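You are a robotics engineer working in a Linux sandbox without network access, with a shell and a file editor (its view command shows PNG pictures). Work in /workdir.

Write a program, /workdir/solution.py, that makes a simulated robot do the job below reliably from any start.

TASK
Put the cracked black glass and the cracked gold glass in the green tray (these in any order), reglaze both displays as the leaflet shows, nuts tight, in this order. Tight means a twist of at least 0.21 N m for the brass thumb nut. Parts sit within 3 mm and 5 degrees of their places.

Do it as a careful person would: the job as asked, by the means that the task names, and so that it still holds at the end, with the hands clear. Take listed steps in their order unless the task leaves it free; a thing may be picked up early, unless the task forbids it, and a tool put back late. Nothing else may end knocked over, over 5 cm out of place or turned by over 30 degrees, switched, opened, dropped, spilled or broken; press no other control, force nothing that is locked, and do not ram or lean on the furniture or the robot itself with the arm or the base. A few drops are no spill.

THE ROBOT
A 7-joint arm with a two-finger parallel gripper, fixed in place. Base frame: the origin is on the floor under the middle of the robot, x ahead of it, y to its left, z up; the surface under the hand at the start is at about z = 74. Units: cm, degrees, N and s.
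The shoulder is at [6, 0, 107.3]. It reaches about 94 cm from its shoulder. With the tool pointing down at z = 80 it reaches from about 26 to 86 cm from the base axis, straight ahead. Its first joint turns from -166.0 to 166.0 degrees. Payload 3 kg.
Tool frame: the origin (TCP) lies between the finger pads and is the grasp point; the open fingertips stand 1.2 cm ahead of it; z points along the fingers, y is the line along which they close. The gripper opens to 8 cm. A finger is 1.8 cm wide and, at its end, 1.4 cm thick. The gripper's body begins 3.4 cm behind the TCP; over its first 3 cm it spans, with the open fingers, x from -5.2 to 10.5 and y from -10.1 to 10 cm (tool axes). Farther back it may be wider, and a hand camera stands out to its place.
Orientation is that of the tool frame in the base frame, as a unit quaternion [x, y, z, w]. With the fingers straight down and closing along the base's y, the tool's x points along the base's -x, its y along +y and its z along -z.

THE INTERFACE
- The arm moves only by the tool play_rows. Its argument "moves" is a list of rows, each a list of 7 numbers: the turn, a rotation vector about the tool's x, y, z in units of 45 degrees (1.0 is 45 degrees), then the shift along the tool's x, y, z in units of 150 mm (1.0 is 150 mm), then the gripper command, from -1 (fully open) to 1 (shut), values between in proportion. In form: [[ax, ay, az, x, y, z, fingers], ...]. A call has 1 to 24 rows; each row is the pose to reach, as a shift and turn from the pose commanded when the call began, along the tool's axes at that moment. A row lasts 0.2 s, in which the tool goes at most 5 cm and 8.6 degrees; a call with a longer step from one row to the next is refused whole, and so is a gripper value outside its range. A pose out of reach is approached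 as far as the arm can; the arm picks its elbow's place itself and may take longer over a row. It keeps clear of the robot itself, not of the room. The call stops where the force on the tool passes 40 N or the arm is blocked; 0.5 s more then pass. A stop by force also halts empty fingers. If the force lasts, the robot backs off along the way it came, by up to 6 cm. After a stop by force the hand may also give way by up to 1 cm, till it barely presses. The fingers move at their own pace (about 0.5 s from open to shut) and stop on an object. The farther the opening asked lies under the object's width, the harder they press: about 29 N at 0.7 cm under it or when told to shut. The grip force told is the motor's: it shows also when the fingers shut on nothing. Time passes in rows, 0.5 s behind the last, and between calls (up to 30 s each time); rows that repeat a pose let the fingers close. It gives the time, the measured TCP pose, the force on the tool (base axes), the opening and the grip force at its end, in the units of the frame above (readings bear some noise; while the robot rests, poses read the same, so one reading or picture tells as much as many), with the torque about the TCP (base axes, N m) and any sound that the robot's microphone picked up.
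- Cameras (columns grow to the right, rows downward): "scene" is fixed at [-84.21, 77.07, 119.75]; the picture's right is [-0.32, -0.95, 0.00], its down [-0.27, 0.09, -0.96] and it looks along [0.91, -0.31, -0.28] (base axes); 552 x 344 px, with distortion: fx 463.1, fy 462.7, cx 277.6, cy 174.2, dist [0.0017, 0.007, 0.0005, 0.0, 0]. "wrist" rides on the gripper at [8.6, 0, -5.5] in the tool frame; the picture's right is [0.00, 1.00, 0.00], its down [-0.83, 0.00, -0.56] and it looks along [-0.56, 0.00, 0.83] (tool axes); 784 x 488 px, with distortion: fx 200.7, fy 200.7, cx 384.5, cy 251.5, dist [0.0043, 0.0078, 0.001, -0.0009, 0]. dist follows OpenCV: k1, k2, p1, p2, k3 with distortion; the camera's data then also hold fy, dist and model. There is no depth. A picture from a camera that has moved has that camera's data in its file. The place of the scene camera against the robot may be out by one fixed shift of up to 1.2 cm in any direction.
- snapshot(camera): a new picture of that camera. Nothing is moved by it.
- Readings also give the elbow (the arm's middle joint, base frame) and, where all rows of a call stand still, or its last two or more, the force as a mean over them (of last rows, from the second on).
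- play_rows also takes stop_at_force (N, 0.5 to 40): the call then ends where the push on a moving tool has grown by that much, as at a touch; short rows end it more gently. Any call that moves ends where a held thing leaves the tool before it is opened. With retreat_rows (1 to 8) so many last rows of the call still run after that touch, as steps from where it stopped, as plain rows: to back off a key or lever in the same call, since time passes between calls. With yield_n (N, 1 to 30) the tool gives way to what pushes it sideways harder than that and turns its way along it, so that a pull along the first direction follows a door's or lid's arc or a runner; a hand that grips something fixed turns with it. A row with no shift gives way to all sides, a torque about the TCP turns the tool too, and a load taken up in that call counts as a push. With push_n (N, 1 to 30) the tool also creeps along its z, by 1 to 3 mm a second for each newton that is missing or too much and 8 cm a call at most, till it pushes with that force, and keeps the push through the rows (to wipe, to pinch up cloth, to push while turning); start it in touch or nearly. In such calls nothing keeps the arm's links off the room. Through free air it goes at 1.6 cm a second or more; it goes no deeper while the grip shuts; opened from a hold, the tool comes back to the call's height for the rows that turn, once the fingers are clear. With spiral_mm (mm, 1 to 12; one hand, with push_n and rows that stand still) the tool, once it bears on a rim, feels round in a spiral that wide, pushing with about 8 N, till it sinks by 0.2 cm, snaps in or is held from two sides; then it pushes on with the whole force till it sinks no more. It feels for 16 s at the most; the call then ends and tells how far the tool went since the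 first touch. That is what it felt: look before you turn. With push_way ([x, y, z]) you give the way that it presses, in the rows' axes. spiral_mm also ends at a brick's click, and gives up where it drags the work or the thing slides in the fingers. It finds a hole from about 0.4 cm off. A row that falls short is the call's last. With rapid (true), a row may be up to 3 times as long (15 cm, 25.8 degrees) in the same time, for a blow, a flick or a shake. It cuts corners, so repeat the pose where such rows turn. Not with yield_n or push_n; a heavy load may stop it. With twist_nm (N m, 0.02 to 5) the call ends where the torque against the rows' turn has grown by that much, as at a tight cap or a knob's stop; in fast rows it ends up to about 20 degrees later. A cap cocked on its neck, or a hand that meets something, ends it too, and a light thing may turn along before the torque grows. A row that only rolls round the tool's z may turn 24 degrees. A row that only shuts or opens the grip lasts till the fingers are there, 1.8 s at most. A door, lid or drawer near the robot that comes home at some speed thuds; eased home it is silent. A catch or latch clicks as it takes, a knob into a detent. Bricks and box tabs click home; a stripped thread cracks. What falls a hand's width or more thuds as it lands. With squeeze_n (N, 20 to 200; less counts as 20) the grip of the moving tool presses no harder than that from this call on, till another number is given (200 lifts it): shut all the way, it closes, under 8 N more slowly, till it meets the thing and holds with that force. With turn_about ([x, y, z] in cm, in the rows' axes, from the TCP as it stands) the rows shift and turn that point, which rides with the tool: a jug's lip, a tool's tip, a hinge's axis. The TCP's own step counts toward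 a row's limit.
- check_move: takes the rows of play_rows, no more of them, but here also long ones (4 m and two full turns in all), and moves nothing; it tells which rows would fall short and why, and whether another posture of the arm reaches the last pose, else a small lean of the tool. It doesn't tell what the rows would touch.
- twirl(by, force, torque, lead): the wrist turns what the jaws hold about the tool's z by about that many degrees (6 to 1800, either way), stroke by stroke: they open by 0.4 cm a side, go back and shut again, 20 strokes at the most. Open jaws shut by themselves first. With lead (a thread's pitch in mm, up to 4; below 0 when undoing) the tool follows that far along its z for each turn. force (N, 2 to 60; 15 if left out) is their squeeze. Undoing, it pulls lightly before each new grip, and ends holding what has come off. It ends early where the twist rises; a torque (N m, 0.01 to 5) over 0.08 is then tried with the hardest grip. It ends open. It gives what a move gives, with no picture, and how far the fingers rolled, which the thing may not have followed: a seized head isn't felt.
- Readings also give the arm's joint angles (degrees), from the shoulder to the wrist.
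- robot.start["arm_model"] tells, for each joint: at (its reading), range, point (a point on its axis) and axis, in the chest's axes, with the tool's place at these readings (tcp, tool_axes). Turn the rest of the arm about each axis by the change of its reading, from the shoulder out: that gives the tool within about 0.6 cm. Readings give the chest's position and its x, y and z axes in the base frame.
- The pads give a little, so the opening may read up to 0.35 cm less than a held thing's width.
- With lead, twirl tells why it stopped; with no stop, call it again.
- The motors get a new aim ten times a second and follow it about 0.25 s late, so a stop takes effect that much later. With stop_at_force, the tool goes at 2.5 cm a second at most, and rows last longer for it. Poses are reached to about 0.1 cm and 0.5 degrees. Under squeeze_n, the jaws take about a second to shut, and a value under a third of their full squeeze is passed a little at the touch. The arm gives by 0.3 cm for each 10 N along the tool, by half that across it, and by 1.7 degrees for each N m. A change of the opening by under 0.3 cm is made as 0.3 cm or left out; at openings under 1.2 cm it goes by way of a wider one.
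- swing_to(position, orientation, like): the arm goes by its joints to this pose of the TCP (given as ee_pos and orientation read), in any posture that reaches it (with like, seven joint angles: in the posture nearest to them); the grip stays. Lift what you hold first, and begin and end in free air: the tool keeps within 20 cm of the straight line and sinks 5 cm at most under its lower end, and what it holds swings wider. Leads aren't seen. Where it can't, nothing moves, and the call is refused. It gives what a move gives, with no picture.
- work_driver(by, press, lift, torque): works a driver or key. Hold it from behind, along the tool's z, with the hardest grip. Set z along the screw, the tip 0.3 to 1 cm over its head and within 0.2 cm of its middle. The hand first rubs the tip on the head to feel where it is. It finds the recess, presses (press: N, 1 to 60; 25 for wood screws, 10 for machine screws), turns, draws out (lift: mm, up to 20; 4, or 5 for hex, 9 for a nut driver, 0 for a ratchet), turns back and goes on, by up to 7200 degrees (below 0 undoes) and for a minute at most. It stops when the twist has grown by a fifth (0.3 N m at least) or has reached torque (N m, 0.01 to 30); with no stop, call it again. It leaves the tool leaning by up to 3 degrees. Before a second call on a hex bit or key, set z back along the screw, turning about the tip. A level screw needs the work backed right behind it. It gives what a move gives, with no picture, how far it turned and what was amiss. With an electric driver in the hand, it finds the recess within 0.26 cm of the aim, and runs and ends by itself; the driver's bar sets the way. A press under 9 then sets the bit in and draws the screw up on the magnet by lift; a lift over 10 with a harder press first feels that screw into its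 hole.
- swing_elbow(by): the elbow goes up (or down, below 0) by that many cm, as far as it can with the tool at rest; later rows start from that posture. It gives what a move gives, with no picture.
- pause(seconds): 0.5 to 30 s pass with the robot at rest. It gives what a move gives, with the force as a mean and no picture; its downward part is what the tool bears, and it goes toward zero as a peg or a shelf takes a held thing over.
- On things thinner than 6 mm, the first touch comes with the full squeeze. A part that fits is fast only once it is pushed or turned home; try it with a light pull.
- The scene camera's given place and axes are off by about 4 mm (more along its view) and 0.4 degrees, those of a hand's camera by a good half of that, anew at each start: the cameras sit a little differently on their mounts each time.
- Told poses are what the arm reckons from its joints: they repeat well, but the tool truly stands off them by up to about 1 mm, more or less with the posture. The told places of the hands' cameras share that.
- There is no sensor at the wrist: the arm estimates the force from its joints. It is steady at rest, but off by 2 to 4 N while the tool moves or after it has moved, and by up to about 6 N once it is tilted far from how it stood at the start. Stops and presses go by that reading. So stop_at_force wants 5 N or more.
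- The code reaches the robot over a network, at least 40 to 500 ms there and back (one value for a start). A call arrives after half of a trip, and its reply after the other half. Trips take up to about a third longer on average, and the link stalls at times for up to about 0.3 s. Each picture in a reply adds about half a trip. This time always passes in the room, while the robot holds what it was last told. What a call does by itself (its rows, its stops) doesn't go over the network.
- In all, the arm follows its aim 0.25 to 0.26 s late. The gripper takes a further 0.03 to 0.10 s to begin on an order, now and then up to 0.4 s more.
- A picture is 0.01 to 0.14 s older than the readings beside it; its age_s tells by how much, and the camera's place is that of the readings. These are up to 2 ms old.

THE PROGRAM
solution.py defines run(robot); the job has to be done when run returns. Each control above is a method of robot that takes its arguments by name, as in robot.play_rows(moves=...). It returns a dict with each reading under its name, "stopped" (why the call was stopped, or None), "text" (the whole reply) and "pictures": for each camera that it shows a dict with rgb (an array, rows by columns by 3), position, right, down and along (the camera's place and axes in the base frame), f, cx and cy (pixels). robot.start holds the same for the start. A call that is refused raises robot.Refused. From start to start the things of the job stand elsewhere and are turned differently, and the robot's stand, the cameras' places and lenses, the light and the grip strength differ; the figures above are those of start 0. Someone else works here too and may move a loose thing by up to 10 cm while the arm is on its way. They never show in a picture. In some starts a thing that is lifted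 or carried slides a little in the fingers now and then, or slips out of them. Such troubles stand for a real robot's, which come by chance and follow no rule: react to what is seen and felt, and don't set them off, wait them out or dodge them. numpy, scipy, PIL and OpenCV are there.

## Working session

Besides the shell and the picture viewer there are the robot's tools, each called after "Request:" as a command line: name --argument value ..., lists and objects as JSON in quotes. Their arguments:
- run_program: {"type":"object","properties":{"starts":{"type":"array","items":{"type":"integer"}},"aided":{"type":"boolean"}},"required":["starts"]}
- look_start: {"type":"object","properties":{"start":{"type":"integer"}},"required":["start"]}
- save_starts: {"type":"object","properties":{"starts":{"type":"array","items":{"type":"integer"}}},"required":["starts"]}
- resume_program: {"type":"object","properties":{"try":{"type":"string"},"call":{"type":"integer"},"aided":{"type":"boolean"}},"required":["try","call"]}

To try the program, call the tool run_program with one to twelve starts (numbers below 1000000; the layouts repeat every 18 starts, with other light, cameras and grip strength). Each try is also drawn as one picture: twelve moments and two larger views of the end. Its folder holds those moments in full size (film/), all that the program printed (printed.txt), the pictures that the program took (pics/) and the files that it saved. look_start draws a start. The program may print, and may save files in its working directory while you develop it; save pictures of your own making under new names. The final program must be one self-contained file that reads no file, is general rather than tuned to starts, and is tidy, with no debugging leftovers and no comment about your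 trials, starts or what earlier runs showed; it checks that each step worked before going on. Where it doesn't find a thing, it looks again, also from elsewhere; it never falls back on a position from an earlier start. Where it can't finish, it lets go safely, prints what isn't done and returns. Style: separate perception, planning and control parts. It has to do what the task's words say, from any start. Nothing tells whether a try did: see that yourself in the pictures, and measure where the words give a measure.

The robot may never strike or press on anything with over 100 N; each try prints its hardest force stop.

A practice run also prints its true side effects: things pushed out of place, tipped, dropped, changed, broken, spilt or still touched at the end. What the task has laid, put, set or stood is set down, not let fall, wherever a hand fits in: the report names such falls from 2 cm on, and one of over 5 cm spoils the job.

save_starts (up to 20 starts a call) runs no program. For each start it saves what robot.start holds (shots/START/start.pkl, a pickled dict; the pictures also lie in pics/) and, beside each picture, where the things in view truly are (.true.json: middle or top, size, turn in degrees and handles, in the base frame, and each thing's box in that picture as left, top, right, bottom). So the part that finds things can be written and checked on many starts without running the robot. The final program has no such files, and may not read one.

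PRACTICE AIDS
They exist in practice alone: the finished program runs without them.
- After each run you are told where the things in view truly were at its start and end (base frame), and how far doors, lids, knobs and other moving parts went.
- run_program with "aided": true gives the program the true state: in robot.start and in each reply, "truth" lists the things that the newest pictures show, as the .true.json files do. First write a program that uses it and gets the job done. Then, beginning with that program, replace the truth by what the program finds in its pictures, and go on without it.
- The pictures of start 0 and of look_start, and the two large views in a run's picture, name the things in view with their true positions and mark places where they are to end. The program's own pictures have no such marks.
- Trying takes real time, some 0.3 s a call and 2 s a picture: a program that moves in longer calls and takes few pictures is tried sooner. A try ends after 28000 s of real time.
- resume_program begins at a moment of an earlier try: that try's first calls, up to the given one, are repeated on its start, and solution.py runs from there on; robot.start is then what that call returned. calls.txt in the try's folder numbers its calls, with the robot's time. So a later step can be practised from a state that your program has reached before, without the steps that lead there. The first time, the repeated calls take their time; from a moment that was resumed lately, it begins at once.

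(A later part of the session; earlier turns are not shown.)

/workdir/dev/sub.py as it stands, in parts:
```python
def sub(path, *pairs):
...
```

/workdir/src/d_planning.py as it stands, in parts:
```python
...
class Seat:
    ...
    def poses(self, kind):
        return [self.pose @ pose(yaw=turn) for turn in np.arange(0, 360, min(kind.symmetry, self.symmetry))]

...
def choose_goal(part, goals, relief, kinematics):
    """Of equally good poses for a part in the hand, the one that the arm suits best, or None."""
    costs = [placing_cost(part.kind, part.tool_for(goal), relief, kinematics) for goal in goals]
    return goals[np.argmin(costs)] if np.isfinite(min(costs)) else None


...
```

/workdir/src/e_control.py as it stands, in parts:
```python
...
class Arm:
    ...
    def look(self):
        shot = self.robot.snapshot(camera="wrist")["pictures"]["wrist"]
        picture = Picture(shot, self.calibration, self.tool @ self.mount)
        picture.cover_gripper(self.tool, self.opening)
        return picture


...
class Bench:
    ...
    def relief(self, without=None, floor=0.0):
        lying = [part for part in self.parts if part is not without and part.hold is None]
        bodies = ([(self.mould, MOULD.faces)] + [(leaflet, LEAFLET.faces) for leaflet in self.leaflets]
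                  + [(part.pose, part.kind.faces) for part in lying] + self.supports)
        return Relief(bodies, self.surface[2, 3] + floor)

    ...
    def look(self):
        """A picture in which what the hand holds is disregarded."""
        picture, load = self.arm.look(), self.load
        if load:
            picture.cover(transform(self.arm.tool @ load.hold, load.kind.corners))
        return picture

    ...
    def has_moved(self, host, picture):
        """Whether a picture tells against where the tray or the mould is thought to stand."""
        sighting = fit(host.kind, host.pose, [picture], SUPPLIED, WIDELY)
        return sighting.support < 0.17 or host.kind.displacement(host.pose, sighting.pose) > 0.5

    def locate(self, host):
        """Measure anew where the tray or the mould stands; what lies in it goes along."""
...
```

```bash
cd /workdir && cat src/d_planning.py
```

```text
# ============================================================================
# Planning
# ============================================================================

POINTING_DOWN = motion([0, 0, 0, 0, 180, 0])
FINGERTIPS = 1.2                  # ahead of the TCP
WRIST_TURN = (-108.0, 203.0)      # the tool's heading, counted from the arm's own direction
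WRIST_BEHIND, WRIST_ASIDE, WRIST_REACH = 20.7, 8.8, 71.2
HAND = np.vstack([grid((-3.3, 3.3), (-10.1, 10.1), -3.4, 1.5), grid((-5.2, 10.5), (-3, 3), -3.4, 1.5)])
LEANS = (0, 6, 12, 18, 24, 30, -6, -12, -18)
RELEASE_GAP = 0.3                 # between each finger and a part that is let go
HIGHEST_RELEASE = 1.3             # over a seat, where the fingers cannot go lower


def tool_pose(x, y, z, heading, pitch=0.0, roll=0.0):
    """The tool pointing down, with its camera looking towards `heading`."""
    return pose(x, y, z, heading) @ motion([0, 0, 0, roll, pitch, 0]) @ POINTING_DOWN


def heading_of(tool):
    return yaw_of(tool @ POINTING_DOWN)


def at_height(frame, z):
    return raised(frame, z - frame[2, 3])


class Kinematics:
    """What the arm can reach, and the way between two poses that its wrist allows."""

    def __init__(self, start):
        self.shoulder = np.add(start["chest position"], start["arm_model"]["point"][0])

    def bearing(self, tool):
        wrist = tool[:3, 3] - WRIST_BEHIND * tool[:3, 2] - self.shoulder
        return np.degrees(np.arctan2(wrist[1], wrist[0]))

    def wrist_turn(self, tool, near=np.mean(WRIST_TURN)):
        return near + wrap(heading_of(tool) - self.bearing(tool) - near)

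    def slack(self, tool):
        """How many cm the arm could stretch or fold farther; below 0 if a pose is out of reach."""
        to_flange = tool[:3, 3] - WRIST_BEHIND * tool[:3, 2] - self.shoulder
        axial = to_flange @ tool[:3, 2]
        radial = np.sqrt(to_flange @ to_flange - axial ** 2) - WRIST_ASIDE
        return min(WRIST_REACH - np.hypot(axial, radial), radial - 15)

    def reaches(self, tool):
        return self.slack(tool) > 0 and WRIST_TURN[0] < self.wrist_turn(tool) < WRIST_TURN[1]

    def strain(self, tool):
        """A cost for a pose near the arm's limits; infinite if it, or the way down to it, is out of reach."""
        if not (self.reaches(tool) and self.reaches(raised(tool, 6))):
            return np.inf
        turn = self.wrist_turn(tool)
        return abs(turn - 20) / 60 + 0.5 * max(turn - 185, 0) + 8 * max(1.0 - self.slack(tool), 0)

    def path(self, start, wrist_turn, targets, stride):
        """Poses along straight lines through the targets, at most `stride` cm apart."""
        def numbers(tool, turn):
            lean = tool[:3, :3] @ tool_pose(0, 0, 0, heading_of(tool))[:3, :3].T
            return np.r_[tool[:3, 3], Rotation.from_matrix(lean).as_rotvec(degrees=True),
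                         self.bearing(tool) + turn]

        waypoints = [numbers(start, self.wrist_turn(start, wrist_turn))]
        for target in targets:
            turn = self.wrist_turn(target, wrist_turn)
            if abs(turn - wrist_turn) > 20:
                turn = self.wrist_turn(target)
            wrist_turn, change = turn, numbers(target, turn) - waypoints[-1]
            count = max(1, int(np.ceil(max(np.linalg.norm(change[:3]) / stride,
                                           np.hypot(np.linalg.norm(change[3:6]), change[6]) / 7.5))))
            strides = np.r_[0.35, 0.7, np.ones(count - 1), 0.7, 0.35] if count > 2 else np.ones(count)
            waypoints += list(waypoints[-1] + np.outer(np.cumsum(strides) / strides.sum(), change))
        return [motion(w[:6]) @ tool_pose(0, 0, 0, w[6]) for w in waypoints[1:]]


class Relief:
    """The top faces of all that the hand must not touch, over a level floor."""

    def __init__(self, bodies, floor):
        frames = np.array([place @ middle for place, faces in bodies for middle, _ in faces])
        frames[:, :3, 2] = (0, 0, 1)
        self.inverses = np.linalg.inv(frames)
        self.halves = np.array([halves for _, faces in bodies for _, halves in faces])
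        self.floor = floor

    def room(self, points, margin):
        """How far points can sink before they meet a face that is widened by a margin."""
        local = self.inverses[:, :3, :3] @ points.T + self.inverses[:, :3, 3:]
        over = (abs(local[:, :2]) < self.halves[..., None] + margin).all(1)
        return np.min(local[:, 2][over], initial=points[:, 2].min() - self.floor)


def finger_points(narrowest, widest):
    """Points on the undersides of the fingers as they move between two openings."""
    back = widest / 2 + 1.4
    finger = np.vstack([grid((-0.9, 0.9), (narrowest / 2, back), FINGERTIPS, 0.45),
                        grid((-1.1, 1.1), (back, back + 1.5), -0.8, 0.6)])
    return np.vstack([finger, finger * [1, -1, 1]])


def shortfall(relief, tool, span, gap, clearance):
    """How far the tool has to stay over a pose for open fingers to keep clear, and what that costs."""
    hand = relief.room(transform(tool, HAND), 0.8) - 0.5
    fingers = [relief.room(transform(tool, finger_points(span + 2 * margin, span + 2 * gap)), margin)
               for margin in (0.08, 0.4)]
    needed, wanted = (max(0.0, clearance - min(room, hand)) for room in fingers)
    return needed, 10 * needed + 8 * min(wanted - needed, 1.0)


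def release_height(relief, tool, span):
    """How far over a pose the tool lets go, and what that costs."""
    height, cost = shortfall(relief, tool, span, RELEASE_GAP, 0.1)
    return height, cost if height < HIGHEST_RELEASE else np.inf


@dataclass(eq=False)
class Part:
    kind: Kind
    pose: np.ndarray
    hold: np.ndarray = None       # its pose in the tool's frame, while it is in the hand
    host: "Part" = None           # the tray or the mould, once it is in its place there
    misses: list = field(default_factory=list)    # tool poses at which it could not be taken

    def tool_for(self, goal, height=0.0):
        """The pose of the tool that holds it this high over a goal."""
        return raised(goal, height) @ np.linalg.inv(self.hold)


@dataclass
class Seat:
    """Where a part is to end, and how it gets there."""
    host: Part                    # the tray or the mould
    place: np.ndarray             # in the frame of the host
    guided: float                 # the height over the seat from which guides surround it
    slack: tuple = (0.3, 0.27)    # how far its corners may end off: sideways and upwards
    studded: bool = False         # whether the way down over studs may have to be felt for
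    symmetry: float = 360.0       # the turn after which any part lies as well in it

    @property
    def pose(self):
        return self.host.pose @ self.place

    def poses(self, kind):
        return [self.pose @ pose(yaw=turn) for turn in np.arange(0, 360, min(kind.symmetry, self.symmetry))]

    def nearest(self, kind, frame):
        return min(self.poses(kind), key=lambda goal: kind.displacement(goal, frame))

    def holds(self, kind, frame, lift=0.0):
        """Whether a part at this pose is in the seat, or no more than `lift` over it."""
        goal = self.nearest(kind, frame)
        rise = (transform(frame, kind.corners) - transform(goal, kind.corners))[:, 2].max()
        return kind.displacement(goal, frame) < self.slack[0] and rise < self.slack[1] + lift


@dataclass
class Grasp:
    tool: np.ndarray              # in the part's frame
    opening: float                # of the fingers on their way down
    roll: float                   # by which the fingers will turn the part as they shut


def overhang(tool, centre):
    """A cost for a hand that is far out from where the bench is known to be free."""
    return 0.5 * max(np.linalg.norm(transform(tool, HAND) - centre, axis=1).max() - 30, 0)


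def plan_grasp(part, goals, relief, centre, kinematics):
    """The best way to hold a part both where it lies and at one of the goals, or None.

    The fingers go as deep as there is room for, so that a part may slide in them and still be held.
    For a thin part they bear lightly on what it lies on.
    """
    kind, best, least = part.kind, None, np.inf
    grip, thickness = kind.grip, kind.size[2]
    clearance = min(0.15, thickness - 0.4)
    for roll, lean, offset, heading in product(grip.rolls, LEANS, grip.offsets, grip.headings):
        cost = (1.5 if lean < 0 else 1.0) * abs(lean) + 1.5 * abs(roll) + 0.5 * offset ** 2 - 0.4 * offset
        if cost >= least:
            continue
        tool = (part.pose @ pose(yaw=heading) @ tool_pose(offset, 0, grip.tips, 0, lean)
                @ motion([0, 0, 0, roll, 0, 0]) @ pose(z=-FINGERTIPS))
        cost += kinematics.strain(tool) + overhang(tool, centre)
        cost += 10 * sum(np.linalg.norm(step_between(miss, tool)) < 4 for miss in part.misses)
        if cost >= least:
            continue
        leaning, rolling = abs(np.sin(np.radians([lean, roll])))
        span = grip.span + thickness * rolling
        options = [(*shortfall(relief, tool, span, gap, clearance), gap) for gap in (0.7, 0.45, 0.25)]
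        rise, crowding, gap = min(options, key=lambda option: option[1] - 5 * option[2])
        if grip.tips + rise - clearance - 0.9 * leaning + span / 2 * rolling > 0.65 * thickness:
            continue
        cost += crowding + 5 * (0.7 - gap)
        grasp = Grasp(np.linalg.solve(part.pose, raised(tool, rise)), span + 2 * gap, roll)
        squared = grasp.tool @ motion([0, 0, 0, -roll, 0, 0])
        for goal in goals:
            total = cost + placing_cost(kind, goal @ squared, relief, kinematics) if cost < least else np.inf
            if total < least:
                best, least = grasp, total
    return best


def placing_cost(kind, tool, relief, kinematics):
    return release_height(relief, tool, kind.grip.span)[1] + kinematics.strain(tool)


def choose_goal(part, goals, relief, kinematics):
    """Of equally good poses for a part in the hand, the one that the arm suits best, or None."""
    costs = [placing_cost(part.kind, part.tool_for(goal), relief, kinematics) for goal in goals]
    return goals[np.argmin(costs)] if np.isfinite(min(costs)) else None


def nudge(caught):
    """How far to aim off a seat, in its axes, after a part was caught at these poses against it."""
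    pattern = [(0, 0), (0, 0), (0, 0), (1, 0), (-1, 0), (0, 1), (0, -1), (1, 1), (-1, -1)]
    downhill = sum(p[:2, 2] / np.linalg.norm(p[:2, 2]) for p in caught if tilt_of(p) > 1.2)
    return 0.06 * (np.clip(downhill, -2, 2) + np.array(pattern[len(caught) % len(pattern)]))


def pocket(near_bar, far_bar, x, z):
    """The middle of the pocket between two guide bars that face each other."""
    near, far = transform(near_bar, (x, 0.2, 0)), transform(far_bar, (-x, 0.2, 0))
    along = far - near
    return pose(*(near + far)[:2] / 2, z, np.degrees(np.arctan2(-along[0], along[1])))
```

```bash
cd /workdir && sed -n 1,260p src/e_control.py
```

```text
# ============================================================================
# Control
# ============================================================================

class Unfinished(Exception):
    """A step of the job cannot be done."""


class Arm:
    """Moves the tool to poses in the base frame and takes pictures with its camera.

    Each move returns why the robot stopped early, or None.
    """
    WIDEST = 8.0

    def __init__(self, robot):
        self.robot = robot
        self.reading = robot.start
        self.kinematics = Kinematics(robot.start)
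        self.calibration = Calibration()
        self.mount = np.linalg.solve(self.tool, camera_pose(robot.start["pictures"]["wrist"]))
        self.asked_opening = self.WIDEST

    @property
    def tool(self):
        turn = Rotation.from_quat(self.reading["orientation"]).as_rotvec(degrees=True)
        return motion(np.r_[self.reading["ee_pos"], turn])

    @property
    def opening(self):
        return self.reading["grip_width"]

    def play(self, poses, **options):
        fingers = 1 - 2 * self.asked_opening / self.WIDEST
        origin = self.tool
        for first in range(0, len(poses), 24):
            batch = poses[first:first + 24]
            steps = [step_between(origin, p) for p in batch]
            rows = [[*map(float, s[3:] / 45), *map(float, s[:3] / 15), float(fingers)] for s in steps]
            self.reading = self.robot.play_rows(moves=rows, **options)
            if self.reading["stopped"]:
                return self.reading["stopped"]
            origin, left = batch[-1], step_between(self.tool, batch[-1])
            if np.linalg.norm(left[:3]) > 1.5 or np.linalg.norm(left[3:]) > 3:
                return "the arm fell short"
        return None

    def route(self, *targets, stride=4.5):
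        return self.kinematics.path(self.tool, -self.reading["joint angles"][6], targets, stride)

    def move(self, *targets, stride=4.5):
        poses = self.route(*targets, stride=stride)
        return self.play(poses + poses[-1:] * 2)

    def travel(self, target, ceiling, stride=4.5):
        """Go up to the height `ceiling`, across, and gently down to a pose."""
        start = self.tool
        over = at_height(target, max(ceiling, target[2, 3]))
        if apart(start, target) < 1.5 and np.linalg.norm(step_between(start, target)[3:]) < 8:
            return self.move(at_height(target, max(start[2, 3], target[2, 3])), target, stride=1.5)
        stopped = self.move(at_height(start, max(ceiling, start[2, 3])), over, stride=stride)
        return stopped or (self.move(target, stride=1.5) if over[2, 3] > target[2, 3] else None)

    def settle(self, target):
        """Take out what is left of the way to a pose, in hops too long for the motors to ignore."""
        for _ in range(4):
            error = step_between(self.tool, target)
            if np.linalg.norm(error[:3]) < 0.025 and np.linalg.norm(error[3:]) < 0.15:
                break
            stopped = self.move(raised(target, 0.3), raised(target, 0.3), target, stride=1.0)
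            if stopped:
                return stopped
        return None

    def lower(self, target, force=7.0):
        """Go slowly to a pose just below; a touch ends the move."""
        start = self.tool
        step = step_between(start, target)
        count = max(1, int(np.linalg.norm(step[:3]) / 0.24))
        poses = [start @ motion(step * k / count) for k in range(1, count + 1)]
        return self.play(poses + [target] * 2, stop_at_force=force)

    def feel_way_down(self):
        """Press lightly and circle, till what is held finds its studs and sinks."""
        return self.play([self.tool] * 3, push_n=6, spiral_mm=2,
                         push_way=[float(-z) for z in self.tool[2, :3]])

    def lift(self, height):
        return self.move(raised(self.tool, height), stride=1.0)

    def set_opening(self, opening):
        self.asked_opening = float(np.clip(opening, 0, self.WIDEST))
        return self.play([self.tool] * 3)

    def twirl(self, angle, squeeze, torque, pitch):
        self.reading = self.robot.twirl(by=float(angle), force=squeeze, torque=torque, lead=10 * pitch)
        self.asked_opening = self.opening
        return self.reading["stopped"]

    def squeeze(self, force):
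        """Shut the jaws with a force, as far as they are strong enough."""
        self.asked_opening = 0.0
        self.play([self.tool] * 8, squeeze_n=force)
        corrected = force * force / max(self.reading["gripper_force"], 1.0)
        self.play([self.tool] * 5, squeeze_n=float(min(corrected, 200)))

    def resists_turning(self, force):
        """Turn a many-sided thing; returns whether it stays while the jaws ride up over its corners."""
        start, opening = self.tool, self.asked_opening
        self.squeeze(force)
        readings = [self.opening]
        for angle in range(5, 70, 5):
            if self.play([start @ pose(yaw=angle)] * 3):
                break
            readings.append(self.opening)
        self.set_opening(opening)
        return max(readings - np.minimum.accumulate(readings)) > 0.045

    def look(self):
        shot = self.robot.snapshot(camera="wrist")["pictures"]["wrist"]
        picture = Picture(shot, self.calibration, self.tool @ self.mount)
        picture.cover_gripper(self.tool, self.opening)
        return picture


# How far a pose may be off, in the part's axes: lying where it was supplied, lying anyhow.
SUPPLIED = (0.5, 0.5, 0.04, 0.1, 0.1, 3.0)
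ANYHOW = (0.5, 0.5, 0.3, 3.0, 3.0, 3.0)
CONVINCING = 0.5                  # the least merit of a sighting that is believed


class Bench:
    """What is known of the things on the bench; carries the camera round to find out."""
    # Tool poses in the mould's frame, as the arguments of tool_pose.
    CALIBRATION_VIEWS = [(0, 3, 14, 90), (-10, 4, 12, 90), (-3, 0, 11, 180), (-6, 0, 15, 180, 22),
                         (10, 4, 12, 90), (3, 0, 11, 5), (0, 7, 14, 90, 25),
                         (-5, 3, 13, 90, 0, 22), (5, 3, 13, 90, 0, -22)]
    SURVEYS = [[(28, -8, 24, 90), (0, -8, 24, 90), (-30, -8, 24, 90)],
               [(-36, 0, 20, 110), (-20, -14, 20, 70), (-12, 5, 20, 90),
                (12, 5, 20, 90), (16, -14, 20, 110), (28, 0, 20, 70)]]
    LOOSE_KINDS = (TRAY, NEW_GLASS, PAD, GOLD_GLASS, BAR, NUT, PLATE, BLACK_GLASS)

    def __init__(self, arm):
        self.arm = arm
        self.fixture = Part(MOULD, pose())
        self.leaflets = []
        self.supports = []        # the pose and the faces of each that a part was taken from
        self.parts = []

    @property
    def mould(self):
        return self.fixture.pose

    @property
    def surface(self):
        return self.mould @ pose(z=-BASE_HEIGHT)

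    def relief(self, without=None, floor=0.0):
        lying = [part for part in self.parts if part is not without and part.hold is None]
        bodies = ([(self.mould, MOULD.faces)] + [(leaflet, LEAFLET.faces) for leaflet in self.leaflets]
                  + [(part.pose, part.kind.faces) for part in lying] + self.supports)
        return Relief(bodies, self.surface[2, 3] + floor)

    @property
    def load(self):
        """The part in the hand, or None."""
        return next((part for part in self.parts if part.hold is not None), None)

    def go_to(self, target):
        """Bring the tool to a pose, over all that lies on the way, and no higher than that takes."""
        arm, load = self.arm, self.load
        riders = [finger_points(*sorted([arm.opening, arm.asked_opening])), HAND + [0, 0, 0.5]]
        if load:
            width, length, _ = load.kind.size
            riders.append(transform(load.hold, grid((-width / 2, width / 2), (-length / 2, length / 2), -0.6, 1.5)))
        relief, riders = self.relief(floor=TALLEST_PART), np.vstack(riders)
        route = [arm.tool, *arm.route(at_height(target, arm.tool[2, 3]), stride=1.5)]
        room = min(relief.room(transform(tool, riders), 1.0) for tool in route)
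        return arm.travel(target, arm.tool[2, 3] - room + (0.6 if load else 1.5), 3.0 if load else 4.5)

    def look(self):
        """A picture in which what the hand holds is disregarded."""
        picture, load = self.arm.look(), self.load
        if load:
            picture.cover(transform(self.arm.tool @ load.hold, load.kind.corners))
        return picture

    def view(self, tool):
        """A picture from a pose, or as near to it as the arm reaches."""
        inwards = (self.arm.kinematics.shoulder - tool[:3, 3]) * [1, 1, 0]
        for share in np.arange(0, 0.4, 0.03):
            nearer = pose(*share * inwards) @ tool
            if self.arm.kinematics.reaches(nearer):
                self.go_to(nearer)
                break
        return self.look()

    def views_of(self, place):
        """Tool poses from which the camera sees a place and what is round it."""
        x, y, _ = np.linalg.solve(self.mould, place)[:3, 3]
        return [self.mould @ tool_pose(np.clip(x, -45, 28) + side, np.clip(y + 1, -19, 10), 13, 90)
                for side in (-4, 4)]

    def find_mould(self):
        """Find the mould and calibrate the wrist camera on it."""
        for picture in self.distant_pictures():
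            score, guess = search(EMPTY_MOULD, [picture], pose(30, 0, BENCH_HEIGHT + BASE_HEIGHT),
                                  (55, 80), count=1, scale=2.0)[0]
            if score < 0.3:
                continue
            self.fixture.pose = guess
            self.arm.move(at_height(self.arm.tool, max(self.arm.tool[2, 3], guess[2, 3] + 24)))
            sightings = detect(EMPTY_MOULD, [self.view(guess @ tool_pose(0, 3, 22, 90))], guess, (10, 10),
                               (0, -3, 3), (1, 1, 1, 0.01, 0.01, 3))
            if not sightings or sightings[0].merit < 0.4:
                continue
            self.fixture.pose = levelled(sightings[0].pose)
            pictures = [self.view(self.mould @ tool_pose(*view)) for view in self.CALIBRATION_VIEWS]
            sighting = calibrate(self.arm.calibration, pictures, self.mould)
            if sighting.support > 0.6:
                self.fixture.pose = sighting.pose
                return
        raise Unfinished("the bonding mould was not found")

    def distant_pictures(self):
        yield self.arm.look()
        yield Picture(self.arm.robot.start["pictures"]["scene"], Calibration())
        for bearing in (30, -30, 80, -80):
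            self.arm.travel(pose(yaw=bearing) @ tool_pose(42, 0, BENCH_HEIGHT + 34, 0), BENCH_HEIGHT + 34)
            yield self.arm.look()

    def take_stock(self):
        pictures = [self.view(self.mould @ tool_pose(*view)) for view in self.SURVEYS[0]]
        matches = search(LEAFLET, pictures, self.surface @ pose(-15, 25), (70, 12),
                         turns=np.arange(-21, 22, 1.5), count=6, scale=2.0)
        for score, leaflet in matches:
            if score > 0.25 and all(apart(leaflet, other) > 36 for other in self.leaflets):
                self.leaflets.append(fit(LEAFLET, leaflet, pictures, (0.01, 0.5, 0.01, 0.01, 0.01, 2)).pose)
        for kind in self.LOOSE_KINDS:
            for sighting in self.recognise(kind, pictures, self.surface, (54, 33))[:kind.count]:
                self.parts.append(Part(kind, sighting.pose))

    def recognise(self, kind, pictures, area, extent, without=None, anyhow=False):
        """Sightings of a kind that no known part accounts for."""
        def accounts_for(part, sighting):
            return (part is not without and apart(sighting.pose, part.pose) < 0.6 * min(kind.size[:2])
                    and fit(part.kind, part.pose, pictures, SUPPLIED).merit > sighting.merit - 0.1)

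        heights = {kind.height, 0.0, 0.5, 2.7, 3.5} if anyhow else {kind.height}
        sightings = detect(kind, pictures, area, extent, heights, ANYHOW if anyhow else SUPPLIED)
        known = self.parts if kind.grip else []
        return [s for s in sightings if s.merit > CONVINCING and not any(accounts_for(p, s) for p in known)]

    def look_for(self, kind, near=None, without=None):
        """The pose of a part of a kind; looks round the pose `near` first, then all over the bench."""
        searches = [([self.mould @ tool_pose(*view) for view in views], self.surface, (54, 33))
                    for views in self.SURVEYS]
        if near is not None:
```

```bash
cd /workdir && sed -n 260,510p src/e_control.py; cat src/f_job.py
```

```text
        if near is not None:
            area = self.surface @ pose(*np.linalg.solve(self.mould, near)[:2, 3])
            searches.insert(0, (self.views_of(near), area, (15, 15)))
        for views, area, extent in searches:
            pictures = [self.view(tool) for tool in views]
            sightings = [s for anyhow in sorted({False, kind.grip is not None})
                         for s in self.recognise(kind, pictures, area, extent, without, anyhow)]
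            if sightings:
                best = max(sightings, key=lambda s: s.merit - 0.02 * min(apart(s.pose, area), 10))
                return next(s.pose for s in sightings
                            if apart(s.pose, best.pose) < 1 and s.merit > best.merit - 0.08)
        raise Unfinished(f"the {kind.name} was not found")

    def add(self, kind, near=None):
        self.parts.append(Part(kind, self.look_for(kind, near)))
        return self.parts[-1]

    def find(self, kind, near):
        """The waiting part of a kind that lies nearest to a pose."""
        waiting = [p for p in self.parts if p.kind is kind and not p.host]
        return min(waiting, key=lambda p: apart(p.pose, near)) if waiting else self.add(kind)

    def find_again(self, part):
        part.pose = self.look_for(part.kind, part.pose, part)

    def refresh(self, part, pictures):
        """Correct the pose of a part that is in view; returns by how much, or None if it is not there."""
        guess, spread = part.pose, ANYHOW
        if self.lies_as_supplied(part):
            guess, spread = at_height(levelled(guess), self.surface[2, 3] + part.kind.height), SUPPLIED
        sighting = fit(part.kind, guess, pictures, spread, WIDELY)
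        if sighting.merit < 0.8 * CONVINCING:
            return None
        change, part.pose = step_between(part.pose, sighting.pose), sighting.pose
        return np.linalg.norm(change[:3])

    def has_moved(self, host, picture):
        """Whether a picture tells against where the tray or the mould is thought to stand."""
        sighting = fit(host.kind, host.pose, [picture], SUPPLIED, WIDELY)
        return sighting.support < 0.17 or host.kind.displacement(host.pose, sighting.pose) > 0.5

    def locate(self, host):
        """Measure anew where the tray or the mould stands; what lies in it goes along."""
        guess = host.pose
        for _ in range(2):
            sighting = fit(host.kind, guess, [self.view(tool) for tool in self.views_of(guess)], SUPPLIED, WIDELY)
            if sighting.merit > 0.9 * CONVINCING:
                guess = sighting.pose
                break
            guess = self.look_for(host.kind, guess)
        if host.kind.displacement(host.pose, guess) > 0.1:
            change = at_height(levelled(guess), host.pose[2, 3]) @ np.linalg.inv(host.pose)
            for part in [host] + [part for part in self.parts if part.host is host]:
                part.pose = change @ part.pose

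    def lies_as_supplied(self, part):
        return (abs(part.pose[2, 3] - self.surface[2, 3] - part.kind.height) < 0.22
                and tilt_of(part.pose) < 1 and apart(part.pose, self.mould) > 10)


class Handler:
    """Picks parts up and sets them down, looking before and after each move that counts."""

    def __init__(self, arm, bench):
        self.arm, self.bench = arm, bench
        self.taken_at = None      # the pose of the part in the hand, and the tool's, as it was taken

    def transfer(self, part, seat):
        """Bring a part to its seat, from wherever it lies or falls."""
        for attempt in range(8):
            if self.pick(part, seat) and self.place(part, seat):
                self.let_go(part)
                if self.check(part, seat):
                    part.host = seat.host
                    return part
            self.put_back()
            self.bench.find_again(part)
            self.bench.locate(seat.host)
            if attempt and seat.holds(part.kind, part.pose):
                part.host = seat.host
                return part
        raise Unfinished(f"the {part.kind.name} would not go into its place")

    def pick(self, part, seat):
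        arm, bench, grip = self.arm, self.bench, part.kind.grip
        grasp, picture = self.approach(part, seat)
        if grasp is None:
            return False
        tool = part.pose @ grasp.tool
        over = raised(tool, 0.5 + part.kind.size[2] - min(grip.tips, 0))
        if not (arm.move(over, stride=1.0) or arm.settle(over)):
            arm.lower(tool, force=10)
        change = bench.refresh(part, [picture, arm.look()])
        if change is None or change > 0.35 or arm.tool[2, 3] > tool[2, 3] + 0.45:
            part.misses.append(tool)
            arm.lift(4)
            return False
        arm.set_opening(grip.span - 0.8)
        if abs(arm.opening - grip.span) > 0.45:
            part.misses.append(tool)
            self.let_go(part)
            return False
        if bench.lies_as_supplied(part):
            bench.supports.append((part.pose, part.kind.support))
        self.taken_at = part.pose, arm.tool
        contact = arm.tool @ pose(z=0.8)
        part.hold = pose(z=0.8) @ motion([0, 0, 0, grasp.roll, 0, 0]) @ np.linalg.solve(contact, part.pose)
        part.hold[1, 3] = 0.0
        arm.lift(1)
        return self.holds(part)

    def approach(self, part, seat):
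        """Bring the open fingers over a part; returns the grasp and the picture that confirms it."""
        arm, bench = self.arm, self.bench
        for _ in range(4):
            grasp = self.plan(part, seat)
            arm.asked_opening = grasp.opening
            if bench.go_to(raised(part.pose @ grasp.tool, 3.5 - min(part.kind.grip.tips, 0))):
                part.misses.append(part.pose @ grasp.tool)
                break
            picture = arm.look()
            change = bench.refresh(part, [picture])
            if change is None:
                break
            if change < 0.3:
                return grasp, picture
        return None, None

    def plan(self, part, seat):
        grasp = plan_grasp(part, seat.poses(part.kind), self.bench.relief(part),
                           self.bench.mould[:3, 3], self.arm.kinematics)
        if grasp is None:
            raise Unfinished(f"the {part.kind.name} lies where the hand cannot take it")
        return grasp

    def holds(self, part):
        """Whether the part is still between the fingers; if not, it is taken to lie under them."""
        if part.hold is not None:
            part.pose = self.arm.tool @ part.hold
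        if self.arm.opening < part.kind.grip.span - 0.5:
            part.hold = None
        return part.hold is not None

    def measure_hold(self, part):
        """See how the part sits in the fingers now; returns whether it still does."""
        if not self.holds(part):
            return False
        tool = self.arm.tool
        contact = pose(*transform(tool, (0, 0, 0.4)), heading_of(tool))
        sighting = track(part.kind, part.pose, [self.arm.look()], contact)
        if sighting.merit > 0.6 * CONVINCING:
            part.hold, part.pose = np.linalg.solve(tool, sighting.pose), sighting.pose
        return True

    def carry(self, part, seat):
        """Bring the part in the hand over its seat; returns the pose it is to take there, or None."""
        arm, bench, kind = self.arm, self.bench, part.kind
        for _ in range(4):
            goal = choose_goal(part, seat.poses(kind), bench.relief(), arm.kinematics)
            if goal is None:
                return None
            bench.go_to(part.tool_for(goal, seat.guided + 2.0))
            if not self.measure_hold(part):
                return None
            if not bench.has_moved(seat.host, bench.look()):
                return goal
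            bench.locate(seat.host)
        return None

    def place(self, part, seat):
        """Bring the part in the hand into its seat, or just over it; returns whether it is there."""
        arm = self.arm
        goal = self.carry(part, seat)
        if goal is None:
            return False
        caught = []
        for _ in range(9):
            aim = goal @ pose(*nudge(caught))
            if not self.hover(part, aim, max(seat.guided, self.drop(part, aim)) + 0.3):
                return False
            drop = self.drop(part, aim)
            if drop > HIGHEST_RELEASE:
                return False
            arm.lower(part.tool_for(aim, drop))
            if seat.studded and self.holds(part) and part.pose[2, 3] > aim[2, 3] + drop + 0.25:
                arm.feel_way_down()
            if not self.measure_hold(part):
                return False
            if not seat.holds(part.kind, part.pose, drop + 0.06):
                caught.append(np.linalg.solve(goal, part.pose))
            elif drop < seat.guided or part.kind.displacement(goal, part.pose) < 0.3 * seat.slack[0]:
                return True
            arm.lift(max(goal[2, 3] + seat.guided + 0.6 - part.pose[2, 3], 0.6))
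        return False

    def drop(self, part, goal):
        """How far over its goal the part is when the fingers can go no lower."""
        return release_height(self.bench.relief(), part.tool_for(goal), part.kind.grip.span)[0]

    def hover(self, part, goal, height):
        """Hold the part exactly over a pose, by what the camera sees of it."""
        self.arm.move(part.tool_for(goal, height), stride=1.0)
        for _ in range(3):
            if not self.measure_hold(part):
                return False
            target = part.tool_for(goal, height)
            correction = np.linalg.norm(step_between(self.arm.tool, target)[:3])
            self.arm.settle(target)
            if correction < 0.2:
                break
        return self.holds(part)

    def let_go(self, part):
        self.arm.set_opening(max(self.arm.opening, part.kind.grip.span + 2 * RELEASE_GAP))
        part.hold = None
        self.arm.lift(4)

    def put_back(self):
        """Set what is in the hand down where it was taken from."""
        part = self.bench.load
        if part is None or not self.holds(part):
            return
        origin, tool = self.taken_at
        shift = origin[:3, 3] - (tool @ part.hold)[:3, 3]
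        tool = pose(*shift[:2]) @ tool
        self.bench.go_to(raised(tool, 2.5))
        self.arm.lower(tool)
        self.holds(part)
        self.let_go(part)

    def check(self, part, seat):
        """Whether a part that was let go lies in its seat."""
        arm, bench = self.arm, self.bench
        pictures, aside = [arm.look()], raised(arm.tool @ motion([1.5, 2.0, 0, 0, 0, 0]), 3)
        if bench.has_moved(seat.host, pictures[0]):
            bench.locate(seat.host)
        for last in (False, True):
            sighting = fit(part.kind, at_height(part.pose, seat.pose[2, 3]), pictures, ANYHOW)
            if sighting.merit > 0.8 * CONVINCING and seat.holds(part.kind, sighting.pose):
                part.pose = sighting.pose
                return True
            if not last:
                pictures.append(bench.view(aside))
        return False


# ============================================================================
# The job
# ============================================================================

DISPLAY_Z, GLASS_Z, PAD_Z, PLATE_Z = 0.58, 0.78, 0.98, 1.45
PLATE_TOP = PLATE_Z + 0.8
NUT_Z = STUD_TOP - 0.5            # where a nut is let go, just over the start of the thread
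THREAD_PITCH = 0.125
TIGHTENING_TORQUE = 0.35          # N m; well over the 0.21 asked for, as the arm's sense of it is rough
RUNNING_SQUEEZE = 20              # N
TIGHTENING_SQUEEZE = 32           # N; the jaws ride over a nut's corners at about 0.012 N m for each N


class Job:
    def __init__(self, robot):
        self.arm = Arm(robot)
        self.bench = Bench(self.arm)
        self.handler = Handler(self.arm, self.bench)
        self.rests, self.bars, self.nuts = [], [], []
        self.steps = [("find the mould and the parts", self.get_ready),
                      ("put the cracked glasses in the tray", self.scrap_glasses),
                      ("lay the displays on their beds", self.lay_displays),
                      ("set the guide bars on their dowels", self.set_bars),
                      ("lay the new glasses", self.lay_glasses),
                      ("lay the press pads", self.lay_pads),
                      ("set the press plate over the studs", self.set_plate),
                      ("put the nuts on the studs", self.start_nuts),
                      ("tighten the nuts", self.tighten_nuts)]

    def install(self, kind, place, guides_top, **options):
        """Bring a part of a kind to its place in the mould."""
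        seat = Seat(self.bench.fixture, place, guides_top - place[2, 3], **options)
        return self.handler.transfer(self.bench.find(kind, seat.pose), seat)

    def get_ready(self):
        self.bench.find_mould()
        self.bench.take_stock()

    def scrap_glasses(self):
        bench = self.bench
        tray = bench.find(TRAY, bench.mould)
        bench.locate(tray)
        for kind, x in ((GOLD_GLASS, 1.5), (BLACK_GLASS, -1.5)):
            glass = bench.find(kind, bench.mould)
            self.rests.append(glass.pose)
            self.handler.transfer(glass, Seat(tray, pose(x, 0, 0.6), 2.0, (2.0, 1.2), symmetry=180))

    def lay_displays(self):
        for rest in self.rests:
            self.bench.add(DISPLAY, rest)
        for x in (BED_X, -BED_X):
            self.install(DISPLAY, pose(x, 0, DISPLAY_Z), PIN_TOP, slack=(0.3, 0.16))

    def set_bars(self):
        self.bars = [self.install(BAR, pose(0, y, 0, yaw), DOWEL_TOP) for y, yaw in ((-BAR_Y, 0), (BAR_Y, 180))]

    def fill_pockets(self, kind, z):
        for x in (BED_X, -BED_X):
            near, far = (np.linalg.solve(self.bench.mould, bar.pose) for bar in self.bars)
            self.install(kind, pocket(near, far, x, z), BAR.size[2])

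    def lay_glasses(self):
        self.fill_pockets(NEW_GLASS, GLASS_Z)

    def lay_pads(self):
        self.fill_pockets(PAD, PAD_Z)

    def set_plate(self):
        self.install(PLATE, pose(z=PLATE_Z), STUD_TOP, slack=(0.5, 0.35), studded=True)

    def start_nuts(self):
        for x in (STUD_X, -STUD_X):
            self.bench.locate(self.bench.fixture)
            self.nuts.append(self.install(NUT, pose(x, 0, NUT_Z), STUD_TOP, slack=(1.2, 0.3), studded=True))

    def straddle(self, nut):
        """Bring the open fingers round a nut on its stud; returns how far it stands over the plate."""
        arm, bench = self.arm, self.bench
        arm.set_opening(NUT.grip.span + 1.4)
        if apart(arm.tool, nut.pose) > 1:
            bench.locate(bench.fixture)
        stud = bench.mould @ pose(np.sign(np.linalg.solve(bench.mould, nut.pose)[0, 3]) * STUD_X)
        above = tool_pose(*stud[:2, 3], stud[2, 3] + STUD_TOP + 3, 0)
        above = tool_pose(*above[:3, 3], arm.kinematics.bearing(above) + 70)
        bench.go_to(above)
        picture = arm.look()
        guesses = [stud @ pose(z=z, yaw=yaw) for z in np.arange(PLATE_TOP, NUT_Z, 0.3) for yaw in (0, 15)]
        sighting = max((fit(NUT, guess, [picture], (0.02, 0.02, 0.5, 0.3, 0.3, 8)) for guess in guesses),
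                       key=lambda s: s.merit)
        if sighting.merit < 0.6 * CONVINCING:
            return None
        nut.pose = sighting.pose
        tool = at_height(above, nut.pose[2, 3] + 0.45 + FINGERTIPS)
        arm.settle(raised(tool, 0.5))
        arm.lower(tool)
        return nut.pose[2, 3] - stud[2, 3] - PLATE_TOP

    def gap_under(self, nut):
        for _ in range(3):
            gap = self.straddle(nut)
            if gap is not None:
                return gap
            self.bench.locate(self.bench.fixture)
        raise Unfinished("a nut is not seen on its stud")

    def tighten_nuts(self):
        """Run both nuts down to the plate, then tighten them by turns till neither gives any more."""
        arm = self.arm
        for nut in self.nuts:
            for _ in range(8):
                way = self.gap_under(nut) - 0.05
                angle = min(360 * way / THREAD_PITCH, 900)
                if way < 0.04 or arm.twirl(angle, RUNNING_SQUEEZE, TIGHTENING_TORQUE, THREAD_PITCH):
                    break
        firm = 0
        for nut in self.nuts[::-1] * 9:
            self.gap_under(nut)
            arm.twirl(150, TIGHTENING_SQUEEZE, TIGHTENING_TORQUE, THREAD_PITCH)
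            firm = firm + 1 if self.gap_under(nut) < 0.3 and arm.resists_turning(TIGHTENING_SQUEEZE) else 0
            if firm == 3:
                return
        raise Unfinished("the nuts do not come tight")

    def withdraw(self):
        self.handler.put_back()
        self.arm.set_opening(max(self.arm.asked_opening, self.arm.opening + 0.6))
        self.arm.lift(10)


def run(robot):
    job = Job(robot)
    for index, (_, step) in enumerate(job.steps):
        try:
            step()
        except (Unfinished, robot.Refused) as trouble:
            print(f"Stopped: {trouble}. Not done: " + "; ".join(name for name, _ in job.steps[index:]) + ".")
            break
    else:
        print("Both displays are reglazed and the nuts are tight.")
    job.withdraw()
```

```bash
cd /workdir && cat build.sh; cat dev/trace.py dev/drop.py dev/st.py dev/sub.py; ls; ls dev
```

```text
#!/bin/bash
# usage: build.sh [extra dev files...]
cd /workdir; cat src/*.py "$@" > solution.py; python3 -m py_compile solution.py && wc -l solution.py


# ---- dev tracing (not part of the final program) ----
import pickle, sys, time as _time
np.set_printoptions(precision=2, suppress=True, linewidth=170)
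LOG = []; _out = open('trace.txt', 'w'); _S = {}
def note(*a): print(*a, file=_out, flush=True)
def _where(n=2):
    f = sys._getframe(n); names = []
    while f and len(names) < 3:
        if f.f_code.co_name not in ('<listcomp>', '<genexpr>', '<lambda>', 'move', '_w'): names.append(f.f_code.co_name)
        f = f.f_back
    return '<'.join(names)
def _rel(P):
    M = _S['job'].bench.mould
    R = np.linalg.solve(M, P); r = step_between(levelled(R), R)
    return f'({R[0,3]:.2f} {R[1,3]:.2f} {R[2,3]:.2f} y{yaw_of(R):.1f} t{r[3]:.1f},{r[4]:.1f})'
class _Proxy:
    def __init__(s, r): s.r = r; s.start = r.start; s.Refused = r.Refused; s.n = 0
    def __getattr__(s, name):
        def _w(**k):
            s.n += 1; r = getattr(s.r, name)(**k)
            if name == 'snapshot':
                a = _S['job'].arm; shot = r['pictures']['wrist']
                LOG.append(dict(label=_where(3), call=s.n, tool=a.tool, mount=a.mount, opening=a.opening, truth=r.get('truth') or [], fits=[], shot={k: v for k, v in shot.items() if k != 'rgb'}))
            elif name == 'twirl': note(f'  #{s.n} twirl {k["by"]:.0f} rolled {r.get("fingers rolled")} strokes {r.get("strokes")} z{r["ee_pos"][2]} q7 {r["joint angles"][6]} t{r["t"]}', r['stopped'] or '')
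            elif 'spiral_mm' in k: note(f'  #{s.n} SPIRAL z{r["ee_pos"][2]} t{r["t"]}', r['stopped'], [l for l in r['text'].split('\n') if 'spiral' in l or 'touch' in l])
            elif r.get('stopped'): note(f'  #{s.n} STOP {_where(3)}: {r["stopped"][8:70]} F={r["wrist_force"]} w={r["grip_width"]}')
            elif 'short' in r['text']: note(f'  #{s.n} SHORT {_where(3)}', r['text'][-200:])
            return r
        return _w
def _wrapfit(fn):
    def _w(kind, guess, pictures, *a, **k):
        s = fn(kind, guess, pictures, *a, **k); c = sys._getframe(1).f_code.co_name
        if c not in ('track', '<listcomp>', '<genexpr>', 'detect', 'accounts_for', 'has_moved'):
            d = step_between(guess, s.pose); LOG[-1]['fits'].append((kind.name, guess, s.pose, s.merit))
            T = [t for t in LOG[-1]['truth'] if t['name'] == kind.name]; tr = ''
            if T: t = min(T, key=lambda t: np.hypot(*(np.array(t['centre'][:2]) - s.pose[:2, 3]))); tr = f' err{s.pose[:2,3]-t["centre"][:2]}'
            if c == 'measure_hold': tr += f' hold{np.linalg.solve(_S["job"].arm.tool, s.pose)[:3,3]}'
            note(f'  #{_S["robot"].n} {c[:12]:12s} {_rel(s.pose)} m{s.merit:.2f} moved {np.linalg.norm(d[:3]):.2f}/{np.linalg.norm(d[3:]):.1f}{tr}')
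        return s
    return _w
fit = _wrapfit(fit); track = _wrapfit(track)
def _trace(cls, name, before=None, after=None):
    fn = getattr(cls, name)
    def _w(self, *a, **k):
        if before: note(before(self, *a, **k))
        r = fn(self, *a, **k)
        if after: note(after(self, r, *a, **k))
        return r
    setattr(cls, name, _w)
_trace(Handler, 'transfer', lambda s, p, *a: f'{p.kind.name} at {_rel(p.pose)} t={s.arm.reading["t"]} #{_S["robot"].n}')
_trace(Handler, 'approach', None, lambda s, r, *a: '  grasp ' + ('NONE' if r[0] is None else f'h{heading_of(r[0].tool):.0f} {transform(r[0].tool,(0,0,1.2))} lean {180-tilt_of(r[0].tool):.0f} open {r[0].opening:.1f}'))
_trace(Bench, 'look_for', lambda s, k, *a: f'  LOOK_FOR {k.name} #{_S["robot"].n}', lambda s, r, *a: f'   found {_rel(r)}')
_trace(Handler, 'put_back', lambda s: f'  put_back holding={s.bench.load is not None}')
_trace(Bench, 'find_mould', None, lambda s, r: (LOG.append((s.mould, s.arm.calibration.values.copy())), f'mould {s.mould[:3,3]} {yaw_of(s.mould):.2f} cal {s.arm.calibration.values}')[1])
_trace(Bench, 'take_stock', None, lambda s, r: 'stock ' + ' '.join(p.kind.name.split()[-1] for p in s.parts) + ' leaflets ' + ' '.join(_rel(l) for l in s.leaflets))
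_trace(Job, 'gap_under', None, lambda s, r, n: f'  #{_S["robot"].n} gap {r:.2f} {_rel(n.pose)}')
_trace(Bench, 'locate', lambda s, h: _S.update(before=h.pose) or f'  locate {h.kind.name}', lambda s, r, h: f'   shifted {step_between(_S["before"], h.pose)[[0,1,5]]}' if h.pose is not _S['before'] else '   same')
_hm = Bench.has_moved
def _has_moved(s, h, *a):
    r = _hm(s, h, *a)
    if r: note('  HAS_MOVED', h.kind.name)
    return r
Bench.has_moved = _has_moved
_mv, _lw = Arm.move, Arm.lower; MOVES = []
def move(s, *t, **k):
    a = s.tool; r = _mv(s, *t, **k); MOVES.append((sys._getframe(1).f_code.co_name, _S['robot'].n, a, t[-1], s.tool, r)); return r
def _lower(s, t, *a, **k):
    b = s.tool; r = _lw(s, t, *a, **k); MOVES.append(('lower', _S['robot'].n, b, t, s.tool, r)); return r
Arm.move, Arm.lower = move, _lower
_rt = Arm.resists_turning
def _resists(arm, squeeze):
    seen = []; play = arm.play
    def spy(*a, **k): r = play(*a, **k); seen.append(f'{arm.reading["ft_torque"][2]*100:.0f}/{arm.opening*100-280:.0f}'); g.append(arm.reading['gripper_force']); return r
    g = []; arm.play = spy; r = _rt(arm, squeeze); del arm.play; note('  RESISTS', r, max(g), *seen); return r
Arm.resists_turning = _resists
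_trace(Job, '__init__', lambda s, r: _S.update(job=s) or 'start')
_run = run
def run(robot):
    _S['robot'] = _Proxy(robot); t = _time.time()
    try: _run(_S['robot'])
    finally:
        note(f'real {_time.time()-t:.0f}s cpu {_time.process_time():.0f}s pictures {len(LOG)}'); pickle.dump(LOG, open('log.pkl', 'wb')); pickle.dump(MOVES, open('moves.pkl', 'wb'))


# ---- dev: lets each part go once on its way, to practise the recovery ----
DROP_KINDS = None; SKIP_TIGHTEN = False
_rng = np.random.default_rng(); _D = dict(k=None, done=set()); STATES = []
def _state(job):
    b = job.bench; idx = lambda p: None if p is None else ('fixture' if p is b.fixture else b.parts.index(p))
    return dict(call=_S['robot'].n, mould=b.mould, cal=job.arm.calibration.values.copy(), mount=job.arm.mount, leaflets=list(b.leaflets), supports=list(b.supports),
                parts=[(p.kind.name, p.pose.copy(), idx(p.host)) for p in b.parts], shoulder=job.arm.kinematics.shoulder)
_gt = Bench.go_to
def go_to(s, target):
    load = s.load
    if sys._getframe(1).f_code.co_name == 'carry' and load and id(load) not in _D['done'] and (DROP_KINDS is None or _rng.random() < DROP_KINDS.get(load.kind, 0) or _D['done'].add(id(load))):
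        _D['done'].add(id(load)); _D['k'] = int(_rng.integers(1, 17)); r = _gt(s, target)
        if _D['k'] is not None: _D['k'] = 0; s.arm.play([s.arm.tool] * 3)
        _S['job'].handler.holds(load); st = _state(_S['job']); st['part'] = s.parts.index(load); st['seat'] = (_D['seat'].place, _D['seat'].guided, _D['seat'].host.kind.name); STATES.append(st)
        pickle.dump(STATES, open('states.pkl', 'wb')); note(f'  LET FALL #{st["call"]} at {_rel(load.pose)}'); _D['fresh'] = True
        return r
    return _gt(s, target)
Bench.go_to = go_to
_pl = Arm.play
def play(s, poses, **o):
    k = _D['k']
    if k is None: return _pl(s, poses, **o)
    if k + 2 > len(poses) or k + 2 > 24:
        _D['k'] = max(k - len(poses) + 2, 0); return _pl(s, poses, **o)
    _D['k'] = None; f = 1 - 2 * s.asked_opening / 8; g = max(-1, f - 2 * 2.2 / 8)
    rows = [[*map(float, t[3:] / 45), *map(float, t[:3] / 15), float(f if i < k else g)] for i, t in enumerate(step_between(s.tool, p) for p in poses[:k + 2])]
    s.reading = s.robot.play_rows(moves=rows); _pl(s, [s.tool] * 3); return 'dropped'
Arm.play = play
_fa = Bench.find_again
def find_again(s, part):
    if _D.pop('fresh', 0) and EXTRA_VIEWS:
        x, y, _ = np.linalg.solve(s.mould, part.pose)[:3, 3]
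        for h in (20, 160): s.view(s.mould @ tool_pose(np.clip(x, -45, 28), np.clip(y, -19, 10), 13, h))
    try: _fa(s, part)
    finally:
        T = [t for t in LOG[-1]['truth'] if t['name'] == part.kind.name and 'centre' in t]
        if T: t = min(T, key=lambda t: np.hypot(*(np.array(t['centre'][:2]) - part.pose[:2, 3]))); note(f'   TRUTH {_rel(pose(*t["centre"], t["yaw"]))} tilt {t["tilt"]}')
EXTRA_VIEWS = True
Bench.find_again = find_again
_tr = Handler.transfer
def transfer(s, part, seat):
    _D['seat'] = seat
    try: return _tr(s, part, seat)
    except Unfinished as e:
        note('  FAILED', e); _D['failed'] = True; s.put_back(); part.host = seat.host
        return Part(part.kind, seat.pose)
Handler.transfer = transfer
_tn = Job.tighten_nuts
Job.tighten_nuts = lambda s: None if SKIP_TIGHTEN or _D.get('failed') else _tn(s)
# per-run digest: for each transfer, events worth knowing
import sys,re,glob
for d in sorted(sum((glob.glob(f'/workdir/runs/{a}*') for a in sys.argv[1:]),[]),key=lambda d:(d.split('/')[-1][:3],int(d.split('start')[-1]))):
    try: L=open(d+'/trace.txt').read().split('\n')
    except OSError: continue
    out=[];cur=None
    for l in L:
        m=re.match(r'(\w[\w ]+) at \(',l)
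        if m: cur=dict(n=m[1].split()[-2][:3]+m[1].split()[-1][:2],ev='',z=None); out.append(cur); continue
        if cur is None: continue
        if 'grasp h' in l:
            cur['z']=None; g=re.search(r'(-?[\d.]+) *\] lean (\d+)',l); cur['ev']+='g'+(f'L{g[2]}' if g[2]!='0' else '')
        if 'grasp NONE' in l: cur['ev']+='N'
        if 'left the tool' in l: cur['ev']+='[DROP]'
        elif 'STOP' in l: cur['ev']+='[40N]' if 'limit' in l else 's'
        if 'SPIRAL' in l: cur['ev']+='@'
        if 'SHORT' in l: cur['ev']+='[short]'
        if 'put_back holding=True' in l: cur['ev']+='P'
        if 'LOOK_FOR' in l and 'display' not in l or 'LOOK_FOR' in l and 'bar' in cur['n']: cur['ev']+='F'
        m=re.search(r'hold\[(.*)\]',l)
        if m:
            z=float(m[1].split()[2]); cur['ev']+='.'
            if cur['z'] is not None and abs(z-cur['z'])>.2: cur['ev']+=f'({z-cur["z"]:+.1f})'
            cur['z']=z
    print(d.split('/')[-1],' '.join(o['n']+':'+o['ev'].replace('g...','',1) for o in out if o['ev']!='g...'),L[-2][:12])
def sub(path, *pairs):
    s=open('/workdir/'+path).read()
    for a,b in pairs:
        if isinstance(a,tuple):
            i=s.index(a[0]); j=s.index(a[1],i) if a[1] else len(s); assert s.count(a[0])==1,(path,a); s=s[:i]+b+s[j:]; continue
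        assert s.count(a)==1,(path,a,s.count(a))
        s=s.replace(a,b)
    open('/workdir/'+path,'w').write(s)
__pycache__
build.sh
dev
pics
runs
shots
solution.py
src
start0
ba.py
base0.py
cals.pkl
cam0.py
dims.py
drop.py
errs.py
exp1.py
exp2.py
exp3.py
exp4.py
exp5.py
exp6.py
falls.py
fl.py
lay.py
lg.py
m1.json
m1.py
m2.py
m3.pkl
m3.py
m4.pkl
m4.py
m5.pkl
m5.py
m6.py
mont.py
moulds.pkl
refit.py
s1.py
s2.py
s3.py
st.py
sub.py
t1.py
tight1.py
trace.py
```

```bash
cd /workdir && python3 - <<'E'
exec(open('dev/sub.py').read())
sub('src/e_control.py',
 ("""        known = self.parts if kind.grip else []
""","""        known = [part for part in self.parts if kind.grip and part.kind.grip and part.hold is None]
"""),
 ("""        for _ in range(4):
            goal = choose_goal(part, seat.poses(kind), bench.relief(), arm.kinematics)
""","""        for located in (False, True):
            goal = choose_goal(part, seat.poses(kind), bench.relief(), arm.kinematics)
"""),
 ("""            if not bench.has_moved(seat.host, bench.look()):
                return goal
            bench.locate(seat.host)
        return None
""","""            if located or not bench.has_moved(seat.host, bench.look()):
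                return goal
            bench.locate(seat.host)
"""))
E
./build.sh dev/trace.py
```

```text
1528 solution.py
```

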